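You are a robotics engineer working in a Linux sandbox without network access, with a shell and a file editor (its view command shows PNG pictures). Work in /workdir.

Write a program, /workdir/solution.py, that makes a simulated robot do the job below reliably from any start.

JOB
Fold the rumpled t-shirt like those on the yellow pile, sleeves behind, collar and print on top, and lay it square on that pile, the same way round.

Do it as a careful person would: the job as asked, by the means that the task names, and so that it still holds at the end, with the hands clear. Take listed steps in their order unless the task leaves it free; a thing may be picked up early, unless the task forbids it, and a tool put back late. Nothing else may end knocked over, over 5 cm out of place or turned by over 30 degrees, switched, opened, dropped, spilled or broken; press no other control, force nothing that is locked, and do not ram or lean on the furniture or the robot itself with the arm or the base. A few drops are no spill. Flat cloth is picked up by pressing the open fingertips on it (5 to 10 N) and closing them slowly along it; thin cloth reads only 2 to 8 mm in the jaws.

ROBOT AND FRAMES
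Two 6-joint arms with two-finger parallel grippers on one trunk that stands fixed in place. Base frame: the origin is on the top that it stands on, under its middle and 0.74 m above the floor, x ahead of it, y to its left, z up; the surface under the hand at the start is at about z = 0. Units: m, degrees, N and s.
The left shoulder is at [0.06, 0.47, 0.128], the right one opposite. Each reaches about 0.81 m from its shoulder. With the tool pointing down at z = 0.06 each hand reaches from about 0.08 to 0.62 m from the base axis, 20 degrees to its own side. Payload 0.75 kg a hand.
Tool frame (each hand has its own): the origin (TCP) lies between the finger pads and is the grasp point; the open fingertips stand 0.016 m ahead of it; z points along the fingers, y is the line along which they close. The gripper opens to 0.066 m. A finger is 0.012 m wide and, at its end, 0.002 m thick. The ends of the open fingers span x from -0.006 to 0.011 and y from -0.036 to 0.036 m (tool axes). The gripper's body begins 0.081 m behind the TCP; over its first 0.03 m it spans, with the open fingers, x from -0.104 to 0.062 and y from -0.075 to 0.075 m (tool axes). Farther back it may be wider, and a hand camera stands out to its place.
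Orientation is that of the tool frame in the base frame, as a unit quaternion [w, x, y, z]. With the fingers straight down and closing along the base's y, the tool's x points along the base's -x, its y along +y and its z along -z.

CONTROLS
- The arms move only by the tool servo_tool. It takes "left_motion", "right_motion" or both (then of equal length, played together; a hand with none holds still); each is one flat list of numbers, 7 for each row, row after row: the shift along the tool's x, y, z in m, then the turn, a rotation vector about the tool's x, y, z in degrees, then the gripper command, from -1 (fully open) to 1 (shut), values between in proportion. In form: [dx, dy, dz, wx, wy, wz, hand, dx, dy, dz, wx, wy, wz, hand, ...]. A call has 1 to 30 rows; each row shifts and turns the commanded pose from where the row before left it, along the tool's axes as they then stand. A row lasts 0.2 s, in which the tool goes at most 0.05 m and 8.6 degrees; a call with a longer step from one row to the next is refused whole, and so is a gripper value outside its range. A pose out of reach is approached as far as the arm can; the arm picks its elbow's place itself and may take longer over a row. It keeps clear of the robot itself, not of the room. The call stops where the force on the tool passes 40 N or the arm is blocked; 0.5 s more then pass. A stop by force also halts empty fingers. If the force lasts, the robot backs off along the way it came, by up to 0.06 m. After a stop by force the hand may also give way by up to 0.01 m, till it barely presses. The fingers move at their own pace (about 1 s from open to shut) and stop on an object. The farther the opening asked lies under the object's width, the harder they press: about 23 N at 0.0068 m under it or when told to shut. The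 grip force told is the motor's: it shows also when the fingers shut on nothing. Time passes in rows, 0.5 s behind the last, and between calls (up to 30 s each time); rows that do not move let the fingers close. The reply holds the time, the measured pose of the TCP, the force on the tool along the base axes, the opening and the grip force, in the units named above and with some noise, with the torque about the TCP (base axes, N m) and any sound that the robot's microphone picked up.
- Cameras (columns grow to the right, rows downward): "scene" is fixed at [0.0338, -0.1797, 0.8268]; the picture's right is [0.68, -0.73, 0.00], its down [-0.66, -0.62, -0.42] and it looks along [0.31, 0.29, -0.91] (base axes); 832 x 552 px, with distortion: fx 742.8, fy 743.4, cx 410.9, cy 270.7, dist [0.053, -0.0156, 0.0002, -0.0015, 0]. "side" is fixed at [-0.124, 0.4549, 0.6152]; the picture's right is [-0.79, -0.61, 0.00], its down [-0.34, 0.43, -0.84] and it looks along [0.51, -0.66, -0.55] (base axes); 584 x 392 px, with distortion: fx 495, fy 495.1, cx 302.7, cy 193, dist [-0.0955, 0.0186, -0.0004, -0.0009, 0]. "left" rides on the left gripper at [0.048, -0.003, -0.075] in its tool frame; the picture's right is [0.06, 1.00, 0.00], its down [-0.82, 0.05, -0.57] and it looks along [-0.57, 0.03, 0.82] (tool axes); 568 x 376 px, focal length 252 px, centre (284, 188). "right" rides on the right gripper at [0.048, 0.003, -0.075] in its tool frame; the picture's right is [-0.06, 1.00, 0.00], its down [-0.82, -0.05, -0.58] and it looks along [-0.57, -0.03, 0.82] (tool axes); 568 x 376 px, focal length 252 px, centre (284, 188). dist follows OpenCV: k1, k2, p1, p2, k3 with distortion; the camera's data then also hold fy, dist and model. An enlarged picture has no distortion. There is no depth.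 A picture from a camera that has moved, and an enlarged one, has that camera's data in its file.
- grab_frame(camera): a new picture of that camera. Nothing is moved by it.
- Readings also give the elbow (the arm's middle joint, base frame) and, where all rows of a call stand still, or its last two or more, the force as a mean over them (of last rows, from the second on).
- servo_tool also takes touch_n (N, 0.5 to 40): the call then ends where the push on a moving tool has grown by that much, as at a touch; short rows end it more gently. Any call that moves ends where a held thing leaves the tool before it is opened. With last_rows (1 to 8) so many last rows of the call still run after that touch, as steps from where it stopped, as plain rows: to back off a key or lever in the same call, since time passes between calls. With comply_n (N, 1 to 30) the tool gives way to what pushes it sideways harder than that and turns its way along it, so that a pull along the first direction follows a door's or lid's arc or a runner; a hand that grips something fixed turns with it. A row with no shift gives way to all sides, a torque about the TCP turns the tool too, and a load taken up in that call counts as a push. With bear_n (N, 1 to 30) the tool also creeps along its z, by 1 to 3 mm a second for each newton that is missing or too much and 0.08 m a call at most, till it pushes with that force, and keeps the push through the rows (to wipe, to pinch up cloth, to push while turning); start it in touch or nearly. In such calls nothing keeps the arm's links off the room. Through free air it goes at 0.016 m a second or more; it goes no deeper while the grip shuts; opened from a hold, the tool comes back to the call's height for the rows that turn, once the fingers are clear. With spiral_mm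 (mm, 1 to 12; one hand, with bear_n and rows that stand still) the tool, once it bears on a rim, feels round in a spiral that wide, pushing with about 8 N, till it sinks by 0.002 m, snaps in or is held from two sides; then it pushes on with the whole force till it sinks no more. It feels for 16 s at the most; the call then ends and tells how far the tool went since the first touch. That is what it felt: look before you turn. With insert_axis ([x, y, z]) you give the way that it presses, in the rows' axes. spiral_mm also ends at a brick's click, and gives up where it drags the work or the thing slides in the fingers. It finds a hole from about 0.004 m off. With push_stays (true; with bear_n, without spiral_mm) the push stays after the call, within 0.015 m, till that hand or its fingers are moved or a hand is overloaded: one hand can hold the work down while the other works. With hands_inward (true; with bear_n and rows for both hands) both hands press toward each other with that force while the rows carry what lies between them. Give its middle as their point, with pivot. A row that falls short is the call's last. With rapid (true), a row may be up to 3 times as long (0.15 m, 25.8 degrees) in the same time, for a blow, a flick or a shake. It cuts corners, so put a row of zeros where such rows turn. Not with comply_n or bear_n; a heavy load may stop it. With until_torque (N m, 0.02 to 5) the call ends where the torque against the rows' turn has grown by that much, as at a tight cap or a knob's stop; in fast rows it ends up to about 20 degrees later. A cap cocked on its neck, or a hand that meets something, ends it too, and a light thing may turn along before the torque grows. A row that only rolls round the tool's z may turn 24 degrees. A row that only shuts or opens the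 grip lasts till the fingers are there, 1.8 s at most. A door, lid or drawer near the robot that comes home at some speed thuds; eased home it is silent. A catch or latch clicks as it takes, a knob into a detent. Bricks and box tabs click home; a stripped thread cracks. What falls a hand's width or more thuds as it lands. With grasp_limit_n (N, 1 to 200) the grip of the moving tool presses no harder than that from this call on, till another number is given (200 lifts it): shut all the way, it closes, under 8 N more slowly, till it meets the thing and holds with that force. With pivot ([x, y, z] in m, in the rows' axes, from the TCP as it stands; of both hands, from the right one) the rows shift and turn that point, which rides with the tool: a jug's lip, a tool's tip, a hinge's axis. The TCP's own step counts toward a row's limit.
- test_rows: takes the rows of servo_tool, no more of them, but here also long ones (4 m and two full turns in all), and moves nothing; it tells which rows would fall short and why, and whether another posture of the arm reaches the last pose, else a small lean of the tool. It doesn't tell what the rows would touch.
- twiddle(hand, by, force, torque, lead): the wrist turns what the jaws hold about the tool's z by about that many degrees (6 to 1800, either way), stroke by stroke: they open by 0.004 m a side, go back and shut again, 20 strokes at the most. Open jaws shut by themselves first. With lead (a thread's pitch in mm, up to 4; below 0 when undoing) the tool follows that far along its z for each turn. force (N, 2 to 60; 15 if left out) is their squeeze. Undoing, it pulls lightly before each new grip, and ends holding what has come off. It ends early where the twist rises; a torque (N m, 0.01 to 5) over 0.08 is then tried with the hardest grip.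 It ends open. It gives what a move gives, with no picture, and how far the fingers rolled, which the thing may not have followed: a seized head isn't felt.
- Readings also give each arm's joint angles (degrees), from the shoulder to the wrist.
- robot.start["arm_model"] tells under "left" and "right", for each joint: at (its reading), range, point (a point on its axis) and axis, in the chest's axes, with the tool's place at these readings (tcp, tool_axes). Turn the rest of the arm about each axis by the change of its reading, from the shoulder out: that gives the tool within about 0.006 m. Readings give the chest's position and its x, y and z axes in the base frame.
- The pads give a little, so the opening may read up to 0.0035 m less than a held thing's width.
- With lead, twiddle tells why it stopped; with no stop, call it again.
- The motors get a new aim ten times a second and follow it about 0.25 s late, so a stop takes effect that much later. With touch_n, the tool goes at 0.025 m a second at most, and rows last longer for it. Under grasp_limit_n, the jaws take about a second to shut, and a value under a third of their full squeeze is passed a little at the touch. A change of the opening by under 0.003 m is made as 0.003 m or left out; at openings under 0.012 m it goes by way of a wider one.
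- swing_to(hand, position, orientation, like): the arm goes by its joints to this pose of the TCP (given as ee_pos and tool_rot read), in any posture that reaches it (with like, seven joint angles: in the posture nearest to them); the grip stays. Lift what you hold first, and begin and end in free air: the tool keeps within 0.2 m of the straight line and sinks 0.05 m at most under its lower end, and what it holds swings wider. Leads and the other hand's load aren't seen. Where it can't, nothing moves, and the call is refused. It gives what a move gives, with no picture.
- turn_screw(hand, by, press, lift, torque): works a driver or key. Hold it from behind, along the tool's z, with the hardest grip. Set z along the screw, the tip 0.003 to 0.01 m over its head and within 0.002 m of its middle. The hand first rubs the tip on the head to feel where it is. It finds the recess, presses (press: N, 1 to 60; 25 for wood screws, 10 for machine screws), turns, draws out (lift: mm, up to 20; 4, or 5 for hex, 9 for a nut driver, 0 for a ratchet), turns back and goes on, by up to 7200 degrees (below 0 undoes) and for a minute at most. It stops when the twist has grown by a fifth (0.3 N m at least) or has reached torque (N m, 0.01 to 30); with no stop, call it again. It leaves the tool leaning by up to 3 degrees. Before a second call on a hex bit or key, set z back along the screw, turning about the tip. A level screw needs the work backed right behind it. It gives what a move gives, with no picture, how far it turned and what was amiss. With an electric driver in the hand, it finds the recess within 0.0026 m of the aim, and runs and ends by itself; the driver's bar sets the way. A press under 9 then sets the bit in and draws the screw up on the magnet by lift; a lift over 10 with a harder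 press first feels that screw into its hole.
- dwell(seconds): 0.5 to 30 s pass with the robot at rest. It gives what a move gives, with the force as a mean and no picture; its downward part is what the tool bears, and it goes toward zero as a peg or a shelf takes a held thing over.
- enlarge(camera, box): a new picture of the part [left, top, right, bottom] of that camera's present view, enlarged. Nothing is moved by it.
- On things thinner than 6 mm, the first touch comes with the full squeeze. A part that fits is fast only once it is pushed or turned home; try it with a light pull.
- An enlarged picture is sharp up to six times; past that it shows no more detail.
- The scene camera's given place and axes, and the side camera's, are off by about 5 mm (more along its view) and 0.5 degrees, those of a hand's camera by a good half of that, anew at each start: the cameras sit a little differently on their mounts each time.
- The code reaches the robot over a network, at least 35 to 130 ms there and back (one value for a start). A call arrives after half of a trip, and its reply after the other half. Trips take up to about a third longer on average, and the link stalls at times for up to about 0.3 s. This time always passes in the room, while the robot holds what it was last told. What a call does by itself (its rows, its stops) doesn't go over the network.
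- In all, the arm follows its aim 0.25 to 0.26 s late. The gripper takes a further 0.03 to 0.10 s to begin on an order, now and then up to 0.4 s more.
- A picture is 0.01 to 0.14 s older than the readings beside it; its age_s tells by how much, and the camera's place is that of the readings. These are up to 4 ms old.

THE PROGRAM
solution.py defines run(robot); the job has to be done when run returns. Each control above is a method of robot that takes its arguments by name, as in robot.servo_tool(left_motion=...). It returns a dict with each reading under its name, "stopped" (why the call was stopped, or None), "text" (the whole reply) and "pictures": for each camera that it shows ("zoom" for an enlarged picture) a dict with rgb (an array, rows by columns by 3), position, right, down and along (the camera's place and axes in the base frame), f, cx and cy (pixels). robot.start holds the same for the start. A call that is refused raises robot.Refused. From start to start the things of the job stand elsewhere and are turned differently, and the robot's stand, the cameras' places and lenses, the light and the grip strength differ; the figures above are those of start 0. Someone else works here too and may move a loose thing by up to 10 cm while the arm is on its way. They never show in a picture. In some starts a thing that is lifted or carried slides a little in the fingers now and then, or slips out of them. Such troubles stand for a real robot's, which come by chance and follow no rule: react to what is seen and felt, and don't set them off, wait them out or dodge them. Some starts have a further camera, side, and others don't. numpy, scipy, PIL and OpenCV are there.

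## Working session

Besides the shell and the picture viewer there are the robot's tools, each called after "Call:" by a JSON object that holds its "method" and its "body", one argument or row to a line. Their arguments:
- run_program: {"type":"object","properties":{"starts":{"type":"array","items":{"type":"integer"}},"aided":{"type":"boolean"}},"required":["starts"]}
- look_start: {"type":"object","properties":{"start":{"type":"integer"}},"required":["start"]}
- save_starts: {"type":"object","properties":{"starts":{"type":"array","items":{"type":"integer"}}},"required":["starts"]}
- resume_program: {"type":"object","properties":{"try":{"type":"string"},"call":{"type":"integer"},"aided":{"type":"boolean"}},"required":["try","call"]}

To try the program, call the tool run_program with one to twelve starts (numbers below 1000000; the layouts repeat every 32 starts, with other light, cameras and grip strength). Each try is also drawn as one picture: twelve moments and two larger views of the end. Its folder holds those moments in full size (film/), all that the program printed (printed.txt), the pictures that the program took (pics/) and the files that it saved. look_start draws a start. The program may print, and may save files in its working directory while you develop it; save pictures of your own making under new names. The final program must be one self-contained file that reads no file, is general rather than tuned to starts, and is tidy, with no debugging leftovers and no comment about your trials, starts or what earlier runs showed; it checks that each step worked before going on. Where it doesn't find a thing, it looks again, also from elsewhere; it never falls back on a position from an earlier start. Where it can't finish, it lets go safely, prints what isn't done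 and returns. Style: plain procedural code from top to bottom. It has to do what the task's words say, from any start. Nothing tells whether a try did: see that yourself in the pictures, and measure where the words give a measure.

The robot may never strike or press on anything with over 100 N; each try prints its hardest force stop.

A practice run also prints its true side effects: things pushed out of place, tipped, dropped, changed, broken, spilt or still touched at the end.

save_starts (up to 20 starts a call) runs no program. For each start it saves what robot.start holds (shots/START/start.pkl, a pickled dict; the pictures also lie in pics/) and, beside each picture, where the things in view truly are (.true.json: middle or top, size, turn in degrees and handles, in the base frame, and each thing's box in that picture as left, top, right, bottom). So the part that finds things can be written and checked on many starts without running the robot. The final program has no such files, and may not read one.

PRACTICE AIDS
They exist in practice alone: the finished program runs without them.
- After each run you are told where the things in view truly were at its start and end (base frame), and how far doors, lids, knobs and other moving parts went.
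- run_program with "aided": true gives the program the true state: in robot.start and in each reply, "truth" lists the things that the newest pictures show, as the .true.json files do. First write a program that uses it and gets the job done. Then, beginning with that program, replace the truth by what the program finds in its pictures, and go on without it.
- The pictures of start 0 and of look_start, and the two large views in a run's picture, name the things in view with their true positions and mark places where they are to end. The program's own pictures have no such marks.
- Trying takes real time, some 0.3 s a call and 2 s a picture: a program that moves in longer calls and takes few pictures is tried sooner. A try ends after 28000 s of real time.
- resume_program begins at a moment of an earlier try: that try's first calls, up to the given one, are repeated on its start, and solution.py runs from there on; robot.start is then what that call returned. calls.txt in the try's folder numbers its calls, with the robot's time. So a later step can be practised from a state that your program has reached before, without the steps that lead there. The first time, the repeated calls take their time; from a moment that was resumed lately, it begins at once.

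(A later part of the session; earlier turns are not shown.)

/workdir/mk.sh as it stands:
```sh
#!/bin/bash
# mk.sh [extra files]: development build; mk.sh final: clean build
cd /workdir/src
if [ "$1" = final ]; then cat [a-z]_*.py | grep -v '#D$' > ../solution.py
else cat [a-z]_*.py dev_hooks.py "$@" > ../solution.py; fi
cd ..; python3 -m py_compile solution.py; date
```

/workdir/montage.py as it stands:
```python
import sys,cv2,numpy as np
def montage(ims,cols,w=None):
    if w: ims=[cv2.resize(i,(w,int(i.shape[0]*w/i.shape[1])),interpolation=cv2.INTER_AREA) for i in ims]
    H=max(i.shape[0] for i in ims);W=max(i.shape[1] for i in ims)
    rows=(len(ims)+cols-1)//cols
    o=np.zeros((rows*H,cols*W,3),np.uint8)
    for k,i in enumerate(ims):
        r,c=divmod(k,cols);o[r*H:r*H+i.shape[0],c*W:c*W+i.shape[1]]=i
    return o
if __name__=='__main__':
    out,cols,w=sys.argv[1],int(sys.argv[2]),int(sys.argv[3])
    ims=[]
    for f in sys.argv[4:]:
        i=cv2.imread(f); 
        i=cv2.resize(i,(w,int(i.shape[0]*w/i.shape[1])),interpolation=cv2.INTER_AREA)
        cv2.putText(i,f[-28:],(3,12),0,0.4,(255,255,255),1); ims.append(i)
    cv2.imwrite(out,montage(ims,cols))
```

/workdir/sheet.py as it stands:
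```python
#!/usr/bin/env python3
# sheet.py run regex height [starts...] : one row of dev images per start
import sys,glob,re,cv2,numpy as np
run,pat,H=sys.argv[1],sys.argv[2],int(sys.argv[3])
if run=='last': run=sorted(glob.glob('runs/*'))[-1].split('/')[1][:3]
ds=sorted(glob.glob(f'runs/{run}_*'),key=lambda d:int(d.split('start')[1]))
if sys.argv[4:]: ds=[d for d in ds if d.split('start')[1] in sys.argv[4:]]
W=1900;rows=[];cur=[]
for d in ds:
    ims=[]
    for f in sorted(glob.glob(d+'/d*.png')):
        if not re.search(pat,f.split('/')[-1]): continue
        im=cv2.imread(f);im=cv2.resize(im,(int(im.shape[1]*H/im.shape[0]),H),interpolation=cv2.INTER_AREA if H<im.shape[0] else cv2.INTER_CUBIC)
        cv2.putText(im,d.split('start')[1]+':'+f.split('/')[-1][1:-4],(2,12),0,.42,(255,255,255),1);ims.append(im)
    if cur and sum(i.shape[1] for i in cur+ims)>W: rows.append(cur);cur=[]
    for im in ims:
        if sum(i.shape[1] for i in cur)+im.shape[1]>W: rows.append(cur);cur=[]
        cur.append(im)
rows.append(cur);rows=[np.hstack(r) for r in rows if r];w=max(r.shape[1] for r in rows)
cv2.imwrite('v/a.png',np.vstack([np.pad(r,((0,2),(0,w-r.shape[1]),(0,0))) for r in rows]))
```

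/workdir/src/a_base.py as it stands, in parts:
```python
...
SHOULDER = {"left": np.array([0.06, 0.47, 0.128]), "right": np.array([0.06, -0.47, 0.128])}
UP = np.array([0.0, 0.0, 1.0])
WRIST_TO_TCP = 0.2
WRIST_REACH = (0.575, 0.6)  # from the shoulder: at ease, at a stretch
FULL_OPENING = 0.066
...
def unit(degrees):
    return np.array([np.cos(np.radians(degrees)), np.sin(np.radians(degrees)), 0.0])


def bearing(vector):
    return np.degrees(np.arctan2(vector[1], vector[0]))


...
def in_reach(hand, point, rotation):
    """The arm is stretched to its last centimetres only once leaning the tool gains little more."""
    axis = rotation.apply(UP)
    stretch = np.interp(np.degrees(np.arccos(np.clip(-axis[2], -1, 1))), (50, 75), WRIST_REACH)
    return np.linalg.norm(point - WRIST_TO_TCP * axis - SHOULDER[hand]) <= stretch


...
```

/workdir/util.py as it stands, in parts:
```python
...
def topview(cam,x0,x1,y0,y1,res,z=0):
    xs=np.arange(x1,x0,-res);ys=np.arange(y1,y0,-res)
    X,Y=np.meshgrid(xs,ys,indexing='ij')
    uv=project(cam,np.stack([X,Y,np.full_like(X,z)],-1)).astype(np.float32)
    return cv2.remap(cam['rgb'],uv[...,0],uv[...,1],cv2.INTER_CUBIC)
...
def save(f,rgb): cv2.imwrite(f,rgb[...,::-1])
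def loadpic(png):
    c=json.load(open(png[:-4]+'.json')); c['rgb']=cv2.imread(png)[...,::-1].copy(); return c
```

Call:
{"method": "run_program", "body": {
  "starts": [1,3,7,14,22,30],
  "aided": true
}}

```text
start 1: the program ran to its end; ended at 43 s after 28 calls; force stops 0; side effects: gift tee is still touched; picture: runs/030_start1/film.png
truly, at the start (base frame, m): yellow t-shirt middle [0.313, 0.096, 0.023], its own corners (two of the hem, then the upper outer ends) [[0.404, 0.09, 0.002], [0.353, 0.166, 0.015], [0.285, 0.197, 0.011], [0.318, -0.011, 0.001]], the middle of its top edge [0.22, 0.159, 0.015], 24% lying open; folded yellow t-shirt middle [0.303, -0.315, 0.051], turned -90.0 degrees; folded yellow t-shirt middle [0.303, -0.321, 0.03], turned -89.0 degrees; folded white t-shirt middle [0.323, 0.507, 0.071], turned -91.0 degrees; folded yellow t-shirt middle [0.308, -0.316, 0.01], turned -91.0 degrees; folded white t-shirt middle [0.324, 0.504, 0.05], turned -90.0 degrees; folded white t-shirt middle [0.322, 0.499, 0.03], turned -89.0 degrees; folded white t-shirt middle [0.328, 0.505, 0.01], turned -91.0 degrees
truly, at the end (base frame, m): yellow t-shirt middle [0.183, 0.051, 0.211], its own corners (two of the hem, then the upper outer ends) [[0.198, 0.194, 0.402], [0.164, -0.075, 0.398], [0.153, -0.094, 0.099], [0.152, 0.209, 0.094]], the middle of its top edge [0.18, 0.04, 0.033], 14% lying open
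Setback('a move ended early (out of reach)') hang_by_hem

start 3: the program ran to its end; ended at 43 s after 28 calls; force stops 0; side effects: gift tee is still touched; picture: runs/030_start3/film.png
truly, at the start (base frame, m): yellow t-shirt middle [0.351, 0.094, 0.023], its own corners (two of the hem, then the upper outer ends) [[0.442, 0.082, 0.002], [0.396, 0.161, 0.015], [0.329, 0.196, 0.011], [0.35, -0.014, 0.001]], the middle of its top edge [0.262, 0.162, 0.015], 24% lying open; folded yellow t-shirt middle [0.303, -0.315, 0.051], turned -90.0 degrees; folded yellow t-shirt middle [0.303, -0.321, 0.03], turned -89.0 degrees; folded yellow t-shirt middle [0.308, -0.316, 0.01], turned -91.0 degrees; folded white t-shirt middle [0.323, 0.507, 0.071], turned -91.0 degrees; folded white t-shirt middle [0.324, 0.504, 0.05], turned -90.0 degrees; folded white t-shirt middle [0.322, 0.499, 0.03], turned -89.0 degrees; folded white t-shirt middle [0.328, 0.505, 0.01], turned -91.0 degrees
truly, at the end (base frame, m): yellow t-shirt middle [0.19, 0.073, 0.193], its own corners (two of the hem, then the upper outer ends) [[0.2, 0.205, 0.399], [0.171, -0.051, 0.394], [0.156, -0.068, 0.088], [0.176, 0.232, 0.079]], the middle of its top edge [0.189, 0.066, 0.013], 15% lying open
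Setback('a move ended early (out of reach)') hang_by_hem

start 7: the program ran to its end; ended at 42 s after 29 calls; force stops 0; side effects: gift tee is still touched; picture: runs/030_start7/film.png
truly, at the start (base frame, m): yellow t-shirt middle [0.313, 0.035, 0.023], its own corners (two of the hem, then the upper outer ends) [[0.403, 0.046, 0.002], [0.339, 0.111, 0.015], [0.266, 0.128, 0.011], [0.338, -0.07, 0.001]], the middle of its top edge [0.21, 0.079, 0.015], 24% lying open; folded white t-shirt middle [0.273, 0.507, 0.071], turned -91.0 degrees; folded yellow t-shirt middle [0.253, -0.315, 0.051], turned -90.0 degrees; folded white t-shirt middle [0.274, 0.504, 0.05], turned -90.0 degrees; folded yellow t-shirt middle [0.253, -0.321, 0.03], turned -89.0 degrees; folded white t-shirt middle [0.272, 0.499, 0.03], turned -89.0 degrees; folded yellow t-shirt middle [0.258, -0.316, 0.01], turned -91.0 degrees; caddy cross wall middle [0.405, -0.713, 0.037], turned 0.0 degrees; folded white t-shirt middle [0.278, 0.505, 0.01], turned -91.0 degrees; caddy cross wall middle [0.405, -0.751, 0.037], turned 0.0 degrees; marker plate middle [0.285, -0.74, 0.008], turned -90.0 degrees; cross wall holder middle [0.405, -0.77, 0.008], turned -90.0 degrees; pink memo block middle [0.195, -0.78, 0.039], turned -90.0 degrees
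truly, at the end (base frame, m): yellow t-shirt middle [0.221, 0.101, 0.206], its own corners (two of the hem, then the upper outer ends) [[0.221, 0.222, 0.404], [0.213, -0.024, 0.392], [0.197, -0.051, 0.08], [0.237, 0.257, 0.107]], the middle of its top edge [0.201, 0.108, 0.029], 15% lying open
Setback('a move ended early (out of reach)') hang_by_hem

start 14: the program ran to its end; ended at 67 s after 41 calls; force stops 0; side effects: gift tee is still touched; picture: runs/030_start14/film.png
truly, at the start (base frame, m): yellow t-shirt middle [0.321, 0.13, 0.023], its own corners (two of the hem, then the upper outer ends) [[0.412, 0.133, 0.002], [0.353, 0.204, 0.015], [0.282, 0.227, 0.011], [0.336, 0.024, 0.001]], the middle of its top edge [0.221, 0.183, 0.015], 24% lying open; folded white t-shirt middle [0.323, 0.507, 0.071], turned -91.0 degrees; folded white t-shirt middle [0.324, 0.504, 0.05], turned -90.0 degrees; folded white t-shirt middle [0.322, 0.499, 0.03], turned -89.0 degrees; folded white t-shirt middle [0.328, 0.505, 0.01], turned -91.0 degrees; folded yellow t-shirt middle [0.303, -0.315, 0.051], turned -90.0 degrees; folded yellow t-shirt middle [0.303, -0.321, 0.03], turned -89.0 degrees; folded yellow t-shirt middle [0.308, -0.316, 0.01], turned -91.0 degrees
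truly, at the end (base frame, m): yellow t-shirt middle [0.18, 0.06, 0.2], its own corners (two of the hem, then the upper outer ends) [[0.209, 0.199, 0.384], [0.205, -0.05, 0.381], [0.178, -0.102, 0.095], [0.198, 0.216, 0.094]], the middle of its top edge [0.153, 0.051, 0.031], 21% lying open; folded yellow t-shirt middle [0.303, -0.315, 0.051], turned -90.0 degrees
Setback('a move ended early (out of reach)') hang_by_hem

start 22: the program ran to its end; ended at 66 s after 43 calls; force stops 0; side effects: gift tee is still touched; picture: runs/030_start22/film.png
truly, at the start (base frame, m): yellow t-shirt middle [0.291, 0.158, 0.023], its own corners (two of the hem, then the upper outer ends) [[0.364, 0.212, 0.002], [0.276, 0.238, 0.015], [0.204, 0.217, 0.011], [0.364, 0.079, 0.001]], the middle of its top edge [0.179, 0.146, 0.015], 24% lying open; caddy cross wall middle [0.405, -0.663, 0.037], turned 0.0 degrees; caddy cross wall middle [0.405, -0.701, 0.037], turned 0.0 degrees; folded yellow t-shirt middle [0.253, -0.265, 0.051], turned -90.0 degrees; folded yellow t-shirt middle [0.253, -0.271, 0.03], turned -89.0 degrees; folded yellow t-shirt middle [0.258, -0.266, 0.01], turned -91.0 degrees; marker plate middle [0.285, -0.69, 0.008], turned -90.0 degrees; cross wall holder middle [0.405, -0.72, 0.008], turned -90.0 degrees; folded white t-shirt middle [0.273, 0.557, 0.071], turned -91.0 degrees; folded white t-shirt middle [0.274, 0.554, 0.05], turned -90.0 degrees; folded white t-shirt middle [0.272, 0.549, 0.03], turned -89.0 degrees; folded white t-shirt middle [0.278, 0.555, 0.01], turned -91.0 degrees
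truly, at the end (base frame, m): yellow t-shirt middle [0.155, 0.099, 0.188], its own corners (two of the hem, then the upper outer ends) [[0.195, 0.226, 0.39], [0.176, -0.026, 0.387], [0.161, -0.061, 0.078], [0.177, 0.275, 0.084]], the middle of its top edge [0.13, 0.088, 0.02], 26% lying open; folded yellow t-shirt middle [0.253, -0.265, 0.051], turned -90.0 degrees
Setback('a move ended early (out of reach)') hang_by_hem

start 30: the program ran to its end; ended at 68 s after 41 calls; force stops 0; side effects: gift tee is still touched; picture: runs/030_start30/film.png
truly, at the start (base frame, m): yellow t-shirt middle [0.333, 0.052, 0.023], its own corners (two of the hem, then the upper outer ends) [[0.423, 0.056, 0.002], [0.365, 0.126, 0.015], [0.293, 0.149, 0.011], [0.349, -0.054, 0.001]], the middle of its top edge [0.233, 0.104, 0.015], 24% lying open; folded yellow t-shirt middle [0.303, -0.315, 0.051], turned -90.0 degrees; folded yellow t-shirt middle [0.303, -0.321, 0.03], turned -89.0 degrees; folded white t-shirt middle [0.323, 0.507, 0.071], turned -91.0 degrees; folded yellow t-shirt middle [0.308, -0.316, 0.01], turned -91.0 degrees; folded white t-shirt middle [0.324, 0.504, 0.05], turned -90.0 degrees; folded white t-shirt middle [0.322, 0.499, 0.03], turned -89.0 degrees; folded white t-shirt middle [0.328, 0.505, 0.01], turned -91.0 degrees
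truly, at the end (base frame, m): yellow t-shirt middle [0.163, 0.05, 0.196], its own corners (two of the hem, then the upper outer ends) [[0.216, 0.186, 0.392], [0.176, -0.07, 0.397], [0.157, -0.101, 0.081], [0.18, 0.222, 0.09]], the middle of its top edge [0.135, 0.034, 0.029], 24% lying open
Setback('a move ended early (out of reach)') hang_by_hem
```

```bash
cd /workdir && ./sheet.py last 'look' 270
```

```text
(no output)
```

View /workdir/v/a.png

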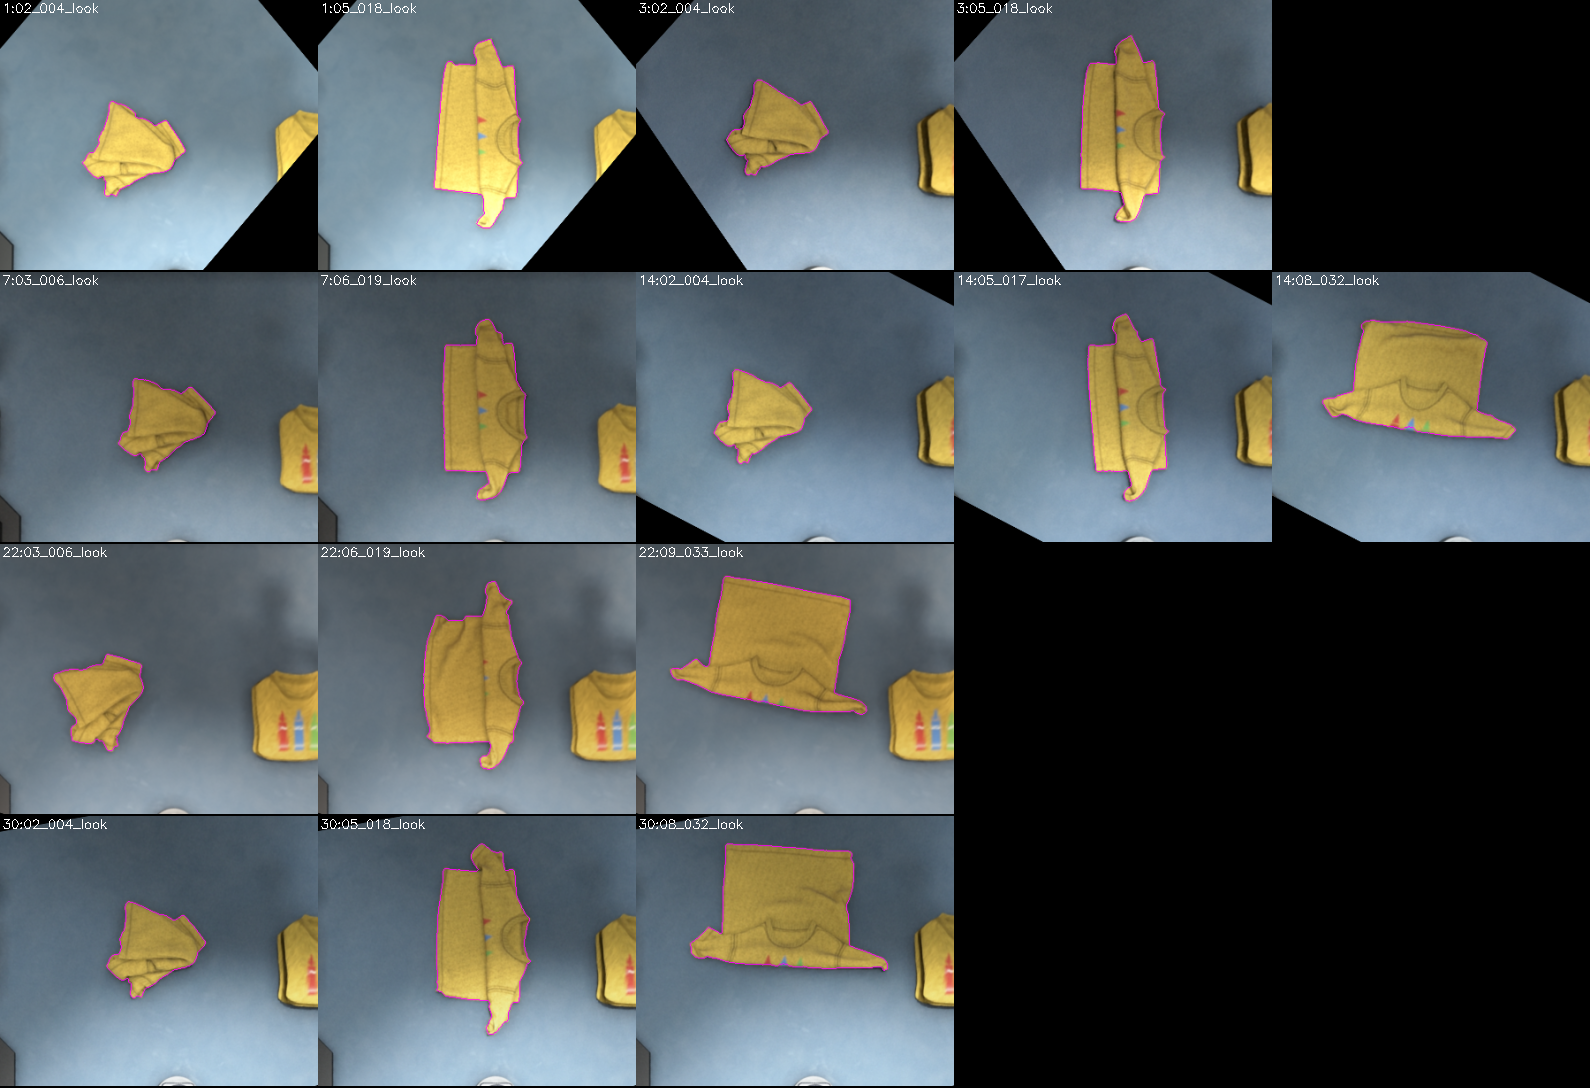

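```bash
cd /workdir && for s in 1 14; do grep STOP runs/030_start$s/log.txt | cut -c1-420; done; python3 - <<'E'
import cv2,glob,numpy as np
ims=[cv2.imread(sorted(glob.glob(f'/workdir/runs/030_start{s}/film/*.png'))[-1]) for s in (1,3,14,22)]
print(ims[0].shape)
cv2.imwrite('/workdir/v/a.png',np.vstack([np.hstack(ims[:2]),np.hstack(ims[2:])]))
E
```

```text
#28 STOP clock: 43.2 | left_ee_pos: [0.1945, 0.1868, 0.4131] | left_tool_rot: [-0.005, -0.676, 0.737, -0.026] | left_wrist_force: [7.4, -14.0, 14.2] | left_wrist_torque: [-0.36, -0.23, -0.05] | left_finger_gap: 0.0022 | left_grasp_force: 22.6 | left_joint angles: [64.8, 1.5, 0.0, 50.1, -0.4, 125.3, 149.6] | left_elbow: [0.089, 0.4088, 0.4261] | left hand out of reach, approached as far as the arm can: row 30 (row 30:
#41 STOP clock: 67.2 | left_ee_pos: [0.211, 0.1839, 0.3931] | left_tool_rot: [0.005, -0.675, 0.738, 0.008] | left_wrist_force: [3.0, -3.0, -3.9] | left_wrist_torque: [-0.19, -0.12, -0.06] | left_finger_gap: 0.0023 | left_grasp_force: 33.4 | left_joint angles: [62.4, 3.9, 0.0, 51.7, -0.4, 125.4, 147.1] | left_elbow: [0.0971, 0.3997, 0.4231] | left hand out of reach, approached as far as the arm can: row 16 (row 16: jo
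(400, 640, 3)
```

View /workdir/v/a.png

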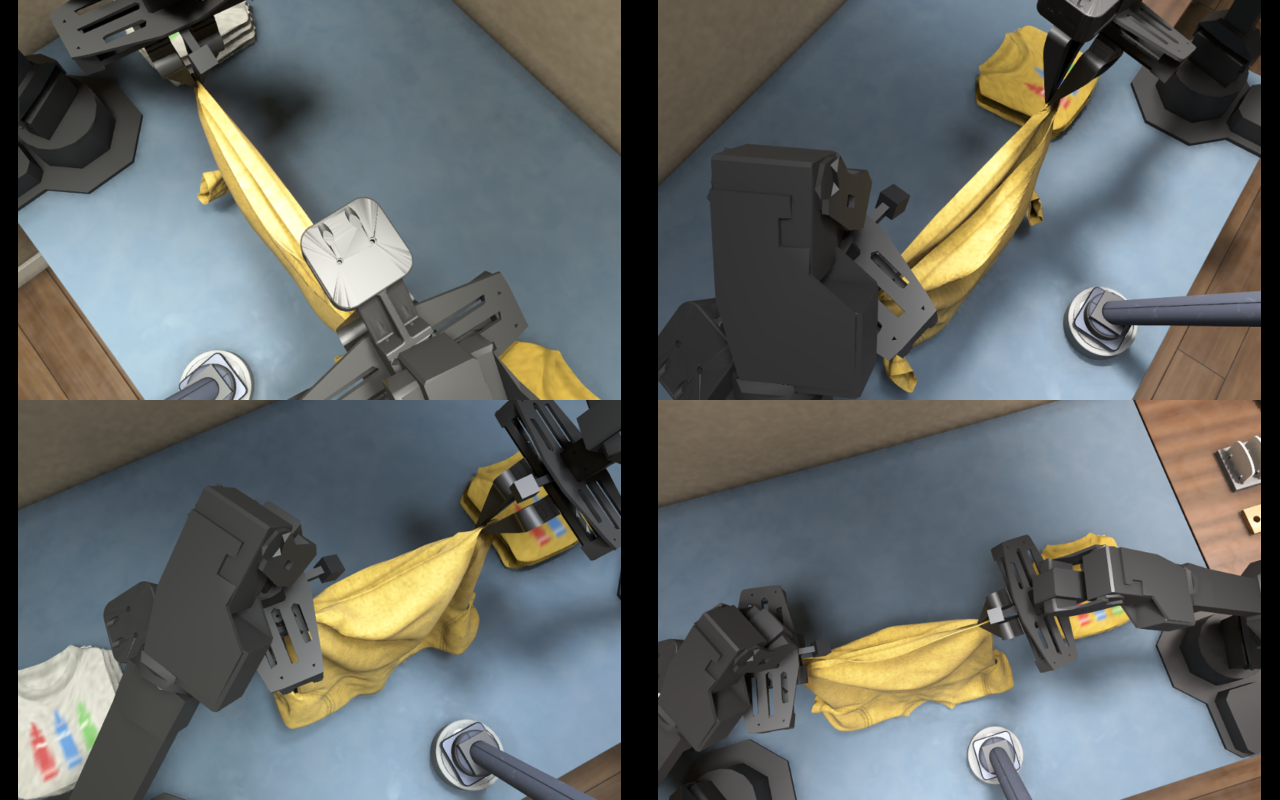

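```bash
cd /workdir && python3 - <<'E'
s=open('src/a_base.py').read()
s=s.replace('''    return np.linalg.norm(point - WRIST_TO_TCP * axis - SHOULDER[hand]) <= stretch
''','''    to_wrist = point - WRIST_TO_TCP * axis - SHOULDER[hand]
    distance = np.linalg.norm(to_wrist)
    if distance > stretch:
        return False
    slope = np.arcsin(to_wrist[2] / distance) - np.arccos(distance / (2 * ARM_LINK))
    forearm = np.cos(slope) * unit(bearing(to_wrist)) + np.sin(slope) * UP
    return forearm @ axis > np.cos(np.radians(WRIST_BEND))
''')
s=s.replace("WRIST_TO_TCP = 0.2\n","ARM_LINK = 0.307\nWRIST_TO_TCP = 0.2\nWRIST_BEND = 118\n")
open('src/a_base.py','w').write(s)
E
./mk.sh exp2.txt
```

```text
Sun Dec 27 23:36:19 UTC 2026
```

Call:
{"method": "run_program", "body": {
  "starts": [1,3,14,30],
  "aided": true
}}

```text
start 1: the program ran to its end; ended at 80 s after 52 calls; force stops 0; side effects: none; picture: runs/031_start1/film.png
truly, at the start (base frame, m): yellow t-shirt middle [0.313, 0.096, 0.023], its own corners (two of the hem, then the upper outer ends) [[0.404, 0.09, 0.002], [0.353, 0.166, 0.015], [0.285, 0.197, 0.011], [0.318, -0.011, 0.001]], the middle of its top edge [0.22, 0.159, 0.015], 24% lying open; folded yellow t-shirt middle [0.303, -0.315, 0.051], turned -90.0 degrees; folded yellow t-shirt middle [0.303, -0.321, 0.03], turned -89.0 degrees; folded white t-shirt middle [0.323, 0.507, 0.071], turned -91.0 degrees; folded yellow t-shirt middle [0.308, -0.316, 0.01], turned -91.0 degrees; folded white t-shirt middle [0.324, 0.504, 0.05], turned -90.0 degrees; folded white t-shirt middle [0.322, 0.499, 0.03], turned -89.0 degrees; folded white t-shirt middle [0.328, 0.505, 0.01], turned -91.0 degrees
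truly, at the end (base frame, m): yellow t-shirt middle [0.339, 0.054, 0.007], its own corners (two of the hem, then the upper outer ends) [[0.523, 0.174, 0.015], [0.529, -0.052, 0.015], [0.277, -0.077, 0.001], [0.277, 0.215, 0.001]], the middle of its top edge [0.159, 0.039, 0.009], 86% lying open; folded white t-shirt middle [0.323, 0.507, 0.071], turned -91.0 degrees; folded white t-shirt middle [0.324, 0.504, 0.05], turned -90.0 degrees; folded yellow t-shirt middle [0.303, -0.315, 0.051], turned -90.0 degrees; folded white t-shirt middle [0.322, 0.499, 0.03], turned -89.0 degrees; folded yellow t-shirt middle [0.303, -0.321, 0.03], turned -89.0 degrees; folded white t-shirt middle [0.328, 0.505, 0.01], turned -91.0 degrees; folded yellow t-shirt middle [0.308, -0.316, 0.01], turned -91.0 degrees; caddy cross wall middle [0.455, -0.713, 0.037], turned 0.0 degrees; marker plate middle [0.335, -0.74, 0.008], turned -90.0 degrees; caddy cross wall middle [0.455, -0.751, 0.037], turned 0.0 degrees; pink memo block middle [0.245, -0.78, 0.039], turned -90.0 degrees; cross wall holder middle [0.455, -0.77, 0.008], turned -90.0 degrees

start 3: the program ran to its end; ended at 80 s after 52 calls; force stops 0; side effects: none; picture: runs/031_start3/film.png
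truly, at the start (base frame, m): yellow t-shirt middle [0.351, 0.094, 0.023], its own corners (two of the hem, then the upper outer ends) [[0.442, 0.082, 0.002], [0.396, 0.161, 0.015], [0.329, 0.196, 0.011], [0.35, -0.014, 0.001]], the middle of its top edge [0.262, 0.162, 0.015], 24% lying open; folded yellow t-shirt middle [0.303, -0.315, 0.051], turned -90.0 degrees; folded yellow t-shirt middle [0.303, -0.321, 0.03], turned -89.0 degrees; folded yellow t-shirt middle [0.308, -0.316, 0.01], turned -91.0 degrees; folded white t-shirt middle [0.323, 0.507, 0.071], turned -91.0 degrees; folded white t-shirt middle [0.324, 0.504, 0.05], turned -90.0 degrees; folded white t-shirt middle [0.322, 0.499, 0.03], turned -89.0 degrees; folded white t-shirt middle [0.328, 0.505, 0.01], turned -91.0 degrees
truly, at the end (base frame, m): yellow t-shirt middle [0.342, 0.055, 0.005], its own corners (two of the hem, then the upper outer ends) [[0.538, 0.203, 0.008], [0.54, -0.073, 0.015], [0.29, -0.097, 0.001], [0.266, 0.242, 0.001]], the middle of its top edge [0.162, 0.044, 0.002], 91% lying open; folded white t-shirt middle [0.323, 0.507, 0.071], turned -91.0 degrees; folded white t-shirt middle [0.324, 0.504, 0.05], turned -90.0 degrees; folded yellow t-shirt middle [0.303, -0.315, 0.051], turned -90.0 degrees; folded white t-shirt middle [0.322, 0.499, 0.03], turned -89.0 degrees; folded yellow t-shirt middle [0.303, -0.321, 0.03], turned -89.0 degrees; folded white t-shirt middle [0.328, 0.505, 0.01], turned -91.0 degrees; folded yellow t-shirt middle [0.308, -0.316, 0.01], turned -91.0 degrees; caddy cross wall middle [0.455, -0.713, 0.037], turned 0.0 degrees; marker plate middle [0.335, -0.74, 0.008], turned -90.0 degrees; caddy cross wall middle [0.455, -0.751, 0.037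], turned 0.0 degrees; cross wall holder middle [0.455, -0.77, 0.008], turned -90.0 degrees

start 14: the program ran to its end; ended at 107 s after 65 calls; force stops 0; side effects: none; picture: runs/031_start14/film.png
truly, at the start (base frame, m): yellow t-shirt middle [0.321, 0.13, 0.023], its own corners (two of the hem, then the upper outer ends) [[0.412, 0.133, 0.002], [0.353, 0.204, 0.015], [0.282, 0.227, 0.011], [0.336, 0.024, 0.001]], the middle of its top edge [0.221, 0.183, 0.015], 24% lying open; folded white t-shirt middle [0.323, 0.507, 0.071], turned -91.0 degrees; folded white t-shirt middle [0.324, 0.504, 0.05], turned -90.0 degrees; folded white t-shirt middle [0.322, 0.499, 0.03], turned -89.0 degrees; folded white t-shirt middle [0.328, 0.505, 0.01], turned -91.0 degrees; folded yellow t-shirt middle [0.303, -0.315, 0.051], turned -90.0 degrees; folded yellow t-shirt middle [0.303, -0.321, 0.03], turned -89.0 degrees; folded yellow t-shirt middle [0.308, -0.316, 0.01], turned -91.0 degrees
truly, at the end (base frame, m): yellow t-shirt middle [0.348, 0.051, 0.005], its own corners (two of the hem, then the upper outer ends) [[0.537, 0.193, 0.008], [0.553, -0.071, 0.018], [0.279, -0.093, 0.001], [0.256, 0.196, 0.001]], the middle of its top edge [0.172, 0.036, 0.002], 91% lying open; folded white t-shirt middle [0.323, 0.507, 0.071], turned -91.0 degrees; folded white t-shirt middle [0.324, 0.504, 0.05], turned -90.0 degrees; folded yellow t-shirt middle [0.303, -0.315, 0.051], turned -90.0 degrees; folded white t-shirt middle [0.322, 0.499, 0.03], turned -89.0 degrees; folded yellow t-shirt middle [0.303, -0.321, 0.03], turned -89.0 degrees; folded white t-shirt middle [0.328, 0.505, 0.01], turned -91.0 degrees; folded yellow t-shirt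 middle [0.308, -0.316, 0.01], turned -91.0 degrees; caddy cross wall middle [0.455, -0.713, 0.037], turned 0.0 degrees; marker plate middle [0.335, -0.74, 0.008], turned -90.0 degrees; caddy cross wall middle [0.455, -0.751, 0.037], turned 0.0 degrees; cross wall holder middle [0.455, -0.77, 0.008], turned -90.0 degrees

start 30: the program ran to its end; ended at 111 s after 66 calls; force stops 0; side effects: none; picture: runs/031_start30/film.png
truly, at the start (base frame, m): yellow t-shirt middle [0.333, 0.052, 0.023], its own corners (two of the hem, then the upper outer ends) [[0.423, 0.056, 0.002], [0.365, 0.126, 0.015], [0.293, 0.149, 0.011], [0.349, -0.054, 0.001]], the middle of its top edge [0.233, 0.104, 0.015], 24% lying open; folded yellow t-shirt middle [0.303, -0.315, 0.051], turned -90.0 degrees; folded yellow t-shirt middle [0.303, -0.321, 0.03], turned -89.0 degrees; folded white t-shirt middle [0.323, 0.507, 0.071], turned -91.0 degrees; folded yellow t-shirt middle [0.308, -0.316, 0.01], turned -91.0 degrees; folded white t-shirt middle [0.324, 0.504, 0.05], turned -90.0 degrees; folded white t-shirt middle [0.322, 0.499, 0.03], turned -89.0 degrees; folded white t-shirt middle [0.328, 0.505, 0.01], turned -91.0 degrees
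truly, at the end (base frame, m): yellow t-shirt middle [0.351, 0.039, 0.005], its own corners (two of the hem, then the upper outer ends) [[0.537, 0.183, 0.002], [0.558, -0.075, 0.002], [0.282, -0.1, 0.001], [0.269, 0.181, 0.01]], the middle of its top edge [0.178, 0.02, 0.002], 90% lying open; folded white t-shirt middle [0.323, 0.507, 0.071], turned -91.0 degrees; folded white t-shirt middle [0.324, 0.504, 0.05], turned -90.0 degrees; folded yellow t-shirt middle [0.303, -0.315, 0.051], turned -90.0 degrees; folded white t-shirt middle [0.322, 0.499, 0.03], turned -89.0 degrees; folded yellow t-shirt middle [0.303, -0.321, 0.03], turned -89.0 degrees; folded white t-shirt middle [0.328, 0.505, 0.01], turned -91.0 degrees; folded yellow t-shirt middle [0.308, -0.316, 0.01], turned -91.0 degrees; caddy cross wall middle [0.455, -0.713, 0.037], turned 0.0 degrees; marker plate middle [0.335, -0.74, 0.008], turned -90.0 degrees; caddy cross wall middle [0.455, -0.751, 0.037], turned 0.0 degrees; pink memo block middle [0.245, -0.78, 0.039], turned -90.0 degrees; cross wall holder middle [0.455, -0.77, 0.008], turned -90.0 degrees
```

```bash
cd /workdir && ./sheet.py last '(0[7-9]|1.)_..._look' 330
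```

```text
(no output)
```

View /workdir/v/a.png

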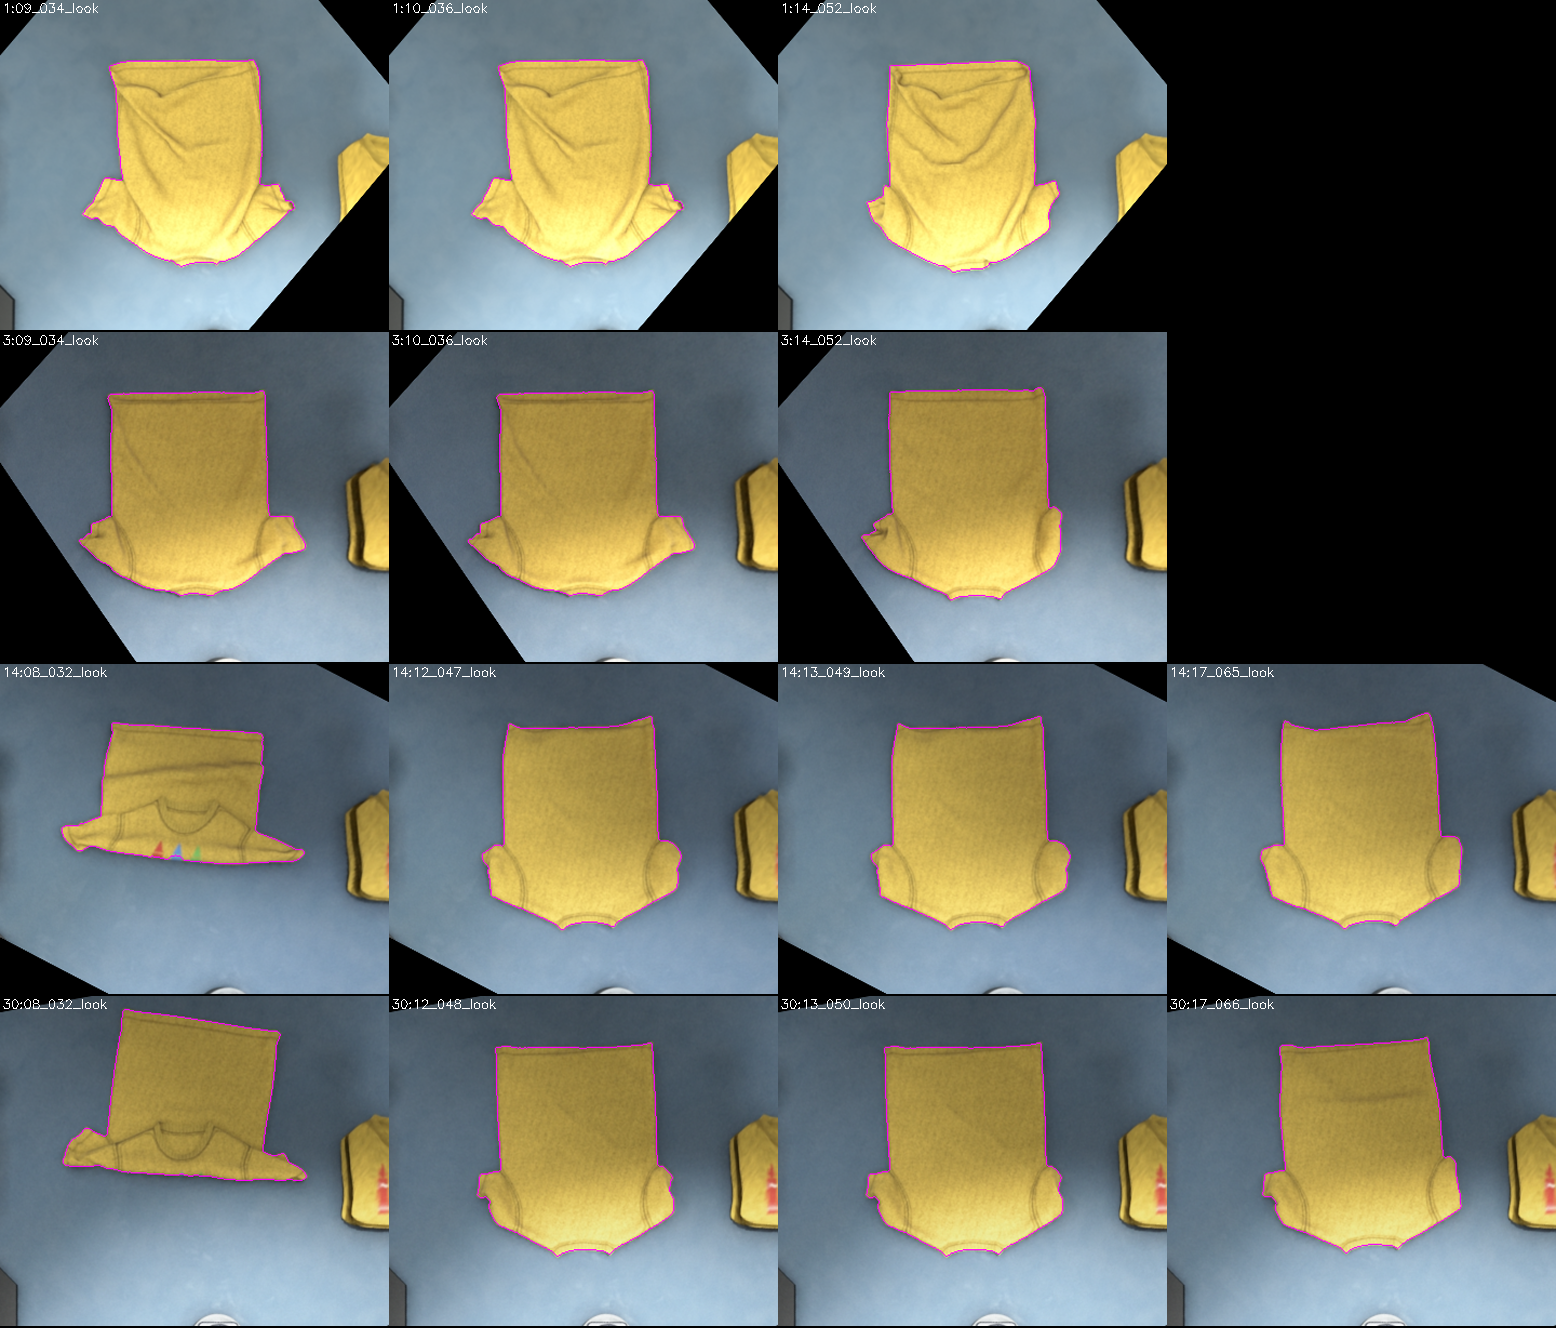

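```bash
cd /workdir && grep -h "laid\|pinch" runs/031_start1/log.txt runs/031_start3/log.txt | cut -c1-250; python3 - <<'E'
import cv2,glob,numpy as np
from util import *
rows=[]
for s in (1,14,30):
    d=f'/workdir/runs/029_start{s}'
    sc=sorted(glob.glob(d+'/pics/*scene.png'))
    a=topview(loadpic(sc[-2]),.08,.58,-.12,.2,.00125,.005);b=topview(loadpic(sc[-1]),.08,.4,-.12,.2,.0008,.012)
    c=topview(loadpic(sorted(glob.glob(d+'/pics/*right.png'))[-1]),.14,.46,-.48,-.16,.0008,.075)
    f=cv2.imread(sorted(glob.glob(d+'/film/*.png'))[-1])[...,::-1]
    rows.append(np.hstack([x[:400] for x in (a,b,c,f)]))
save('v/a.png',np.vstack(rows))
E
```

```text
#12 pinch t=12.0 l: p=[0.3001, 0.1859, 0.0179] miss=[0.0005, -0.0022] Fz=10.3 gap=0.003; r: p=[0.3413, -0.0134, 0.0166] miss=[-0.0031, 0.0053] Fz=12.9 gap=0.0022;
#27 pinch t=36.3 l: p=[0.4965, 0.0903, 0.0193] miss=[-0.0001, -0.0039] Fz=6.2 gap=0.0019; r: p=[0.241, 0.1383, 0.0222] miss=[0.0037, 0.0006] Fz=9.9 gap=0.0019;
#30 laid t=48.2 l: p=[0.5294, 0.1864, 0.0304] e=[-0.0006, -0.0016, 0.0004] F=[-19.4, 11.3, -1.3] gap=0.0015; r: p=[0.5262, -0.0576, 0.0364] e=[-0.0038, 0.0032, 0.0064] F=[-6.9, -5.7, 2.0] gap=0.0019;
#45 pinch t=64.9 l: p=[0.5442, 0.1597, 0.0159] miss=[-0.0008, -0.0073] Fz=13.5 gap=0.0022; r: p=[0.5458, -0.0579, 0.0125] miss=[-0.0012, 0.0041] Fz=9.9 gap=0.0022;
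#48 laid t=74.9 l: p=[0.5267, 0.1791, 0.0318] e=[-0.0033, -0.0055, 0.0018] F=[-20.0, 10.9, -2.0] gap=0.0019; r: p=[0.5244, -0.0536, 0.0331] e=[-0.0056, 0.0038, 0.0031] F=[-20.3, -16.7, 1.0] gap=0.0019;
#12 pinch t=12.2 l: p=[0.3367, 0.1839, 0.018] miss=[-0.0004, -0.0022] Fz=7.5 gap=0.0033; r: p=[0.3714, -0.0113, 0.0179] miss=[-0.0027, 0.0076] Fz=8.8 gap=0.0021;
#27 pinch t=36.6 l: p=[0.5032, 0.0859, 0.0187] miss=[0.0007, -0.0079] Fz=14.1 gap=0.0018; r: p=[0.2361, 0.122, 0.0194] miss=[0.0012, -0.0002] Fz=8.9 gap=0.0018;
#30 laid t=48.5 l: p=[0.5268, 0.1963, 0.0314] e=[-0.0032, -0.0032, 0.0014] F=[-19.1, 11.2, -0.6] gap=0.0015; r: p=[0.5253, -0.0565, 0.0341] e=[-0.0047, 0.0021, 0.0041] F=[-15.0, -12.6, 1.4] gap=0.0015;
#45 pinch t=64.8 l: p=[0.5322, 0.1882, 0.0138] miss=[-0.0009, -0.0029] Fz=12.5 gap=0.0024; r: p=[0.5368, -0.0523, 0.0167] miss=[-0.0002, 0.0047] Fz=10.6 gap=0.0018;
#48 laid t=74.3 l: p=[0.5239, 0.1942, 0.0312] e=[-0.0061, -0.0043, 0.0012] F=[-20.6, 9.4, -1.4] gap=0.0024; r: p=[0.5237, -0.056, 0.0343] e=[-0.0063, 0.0016, 0.0043] F=[-13.4, -10.0, 1.0] gap=0.0018;
```

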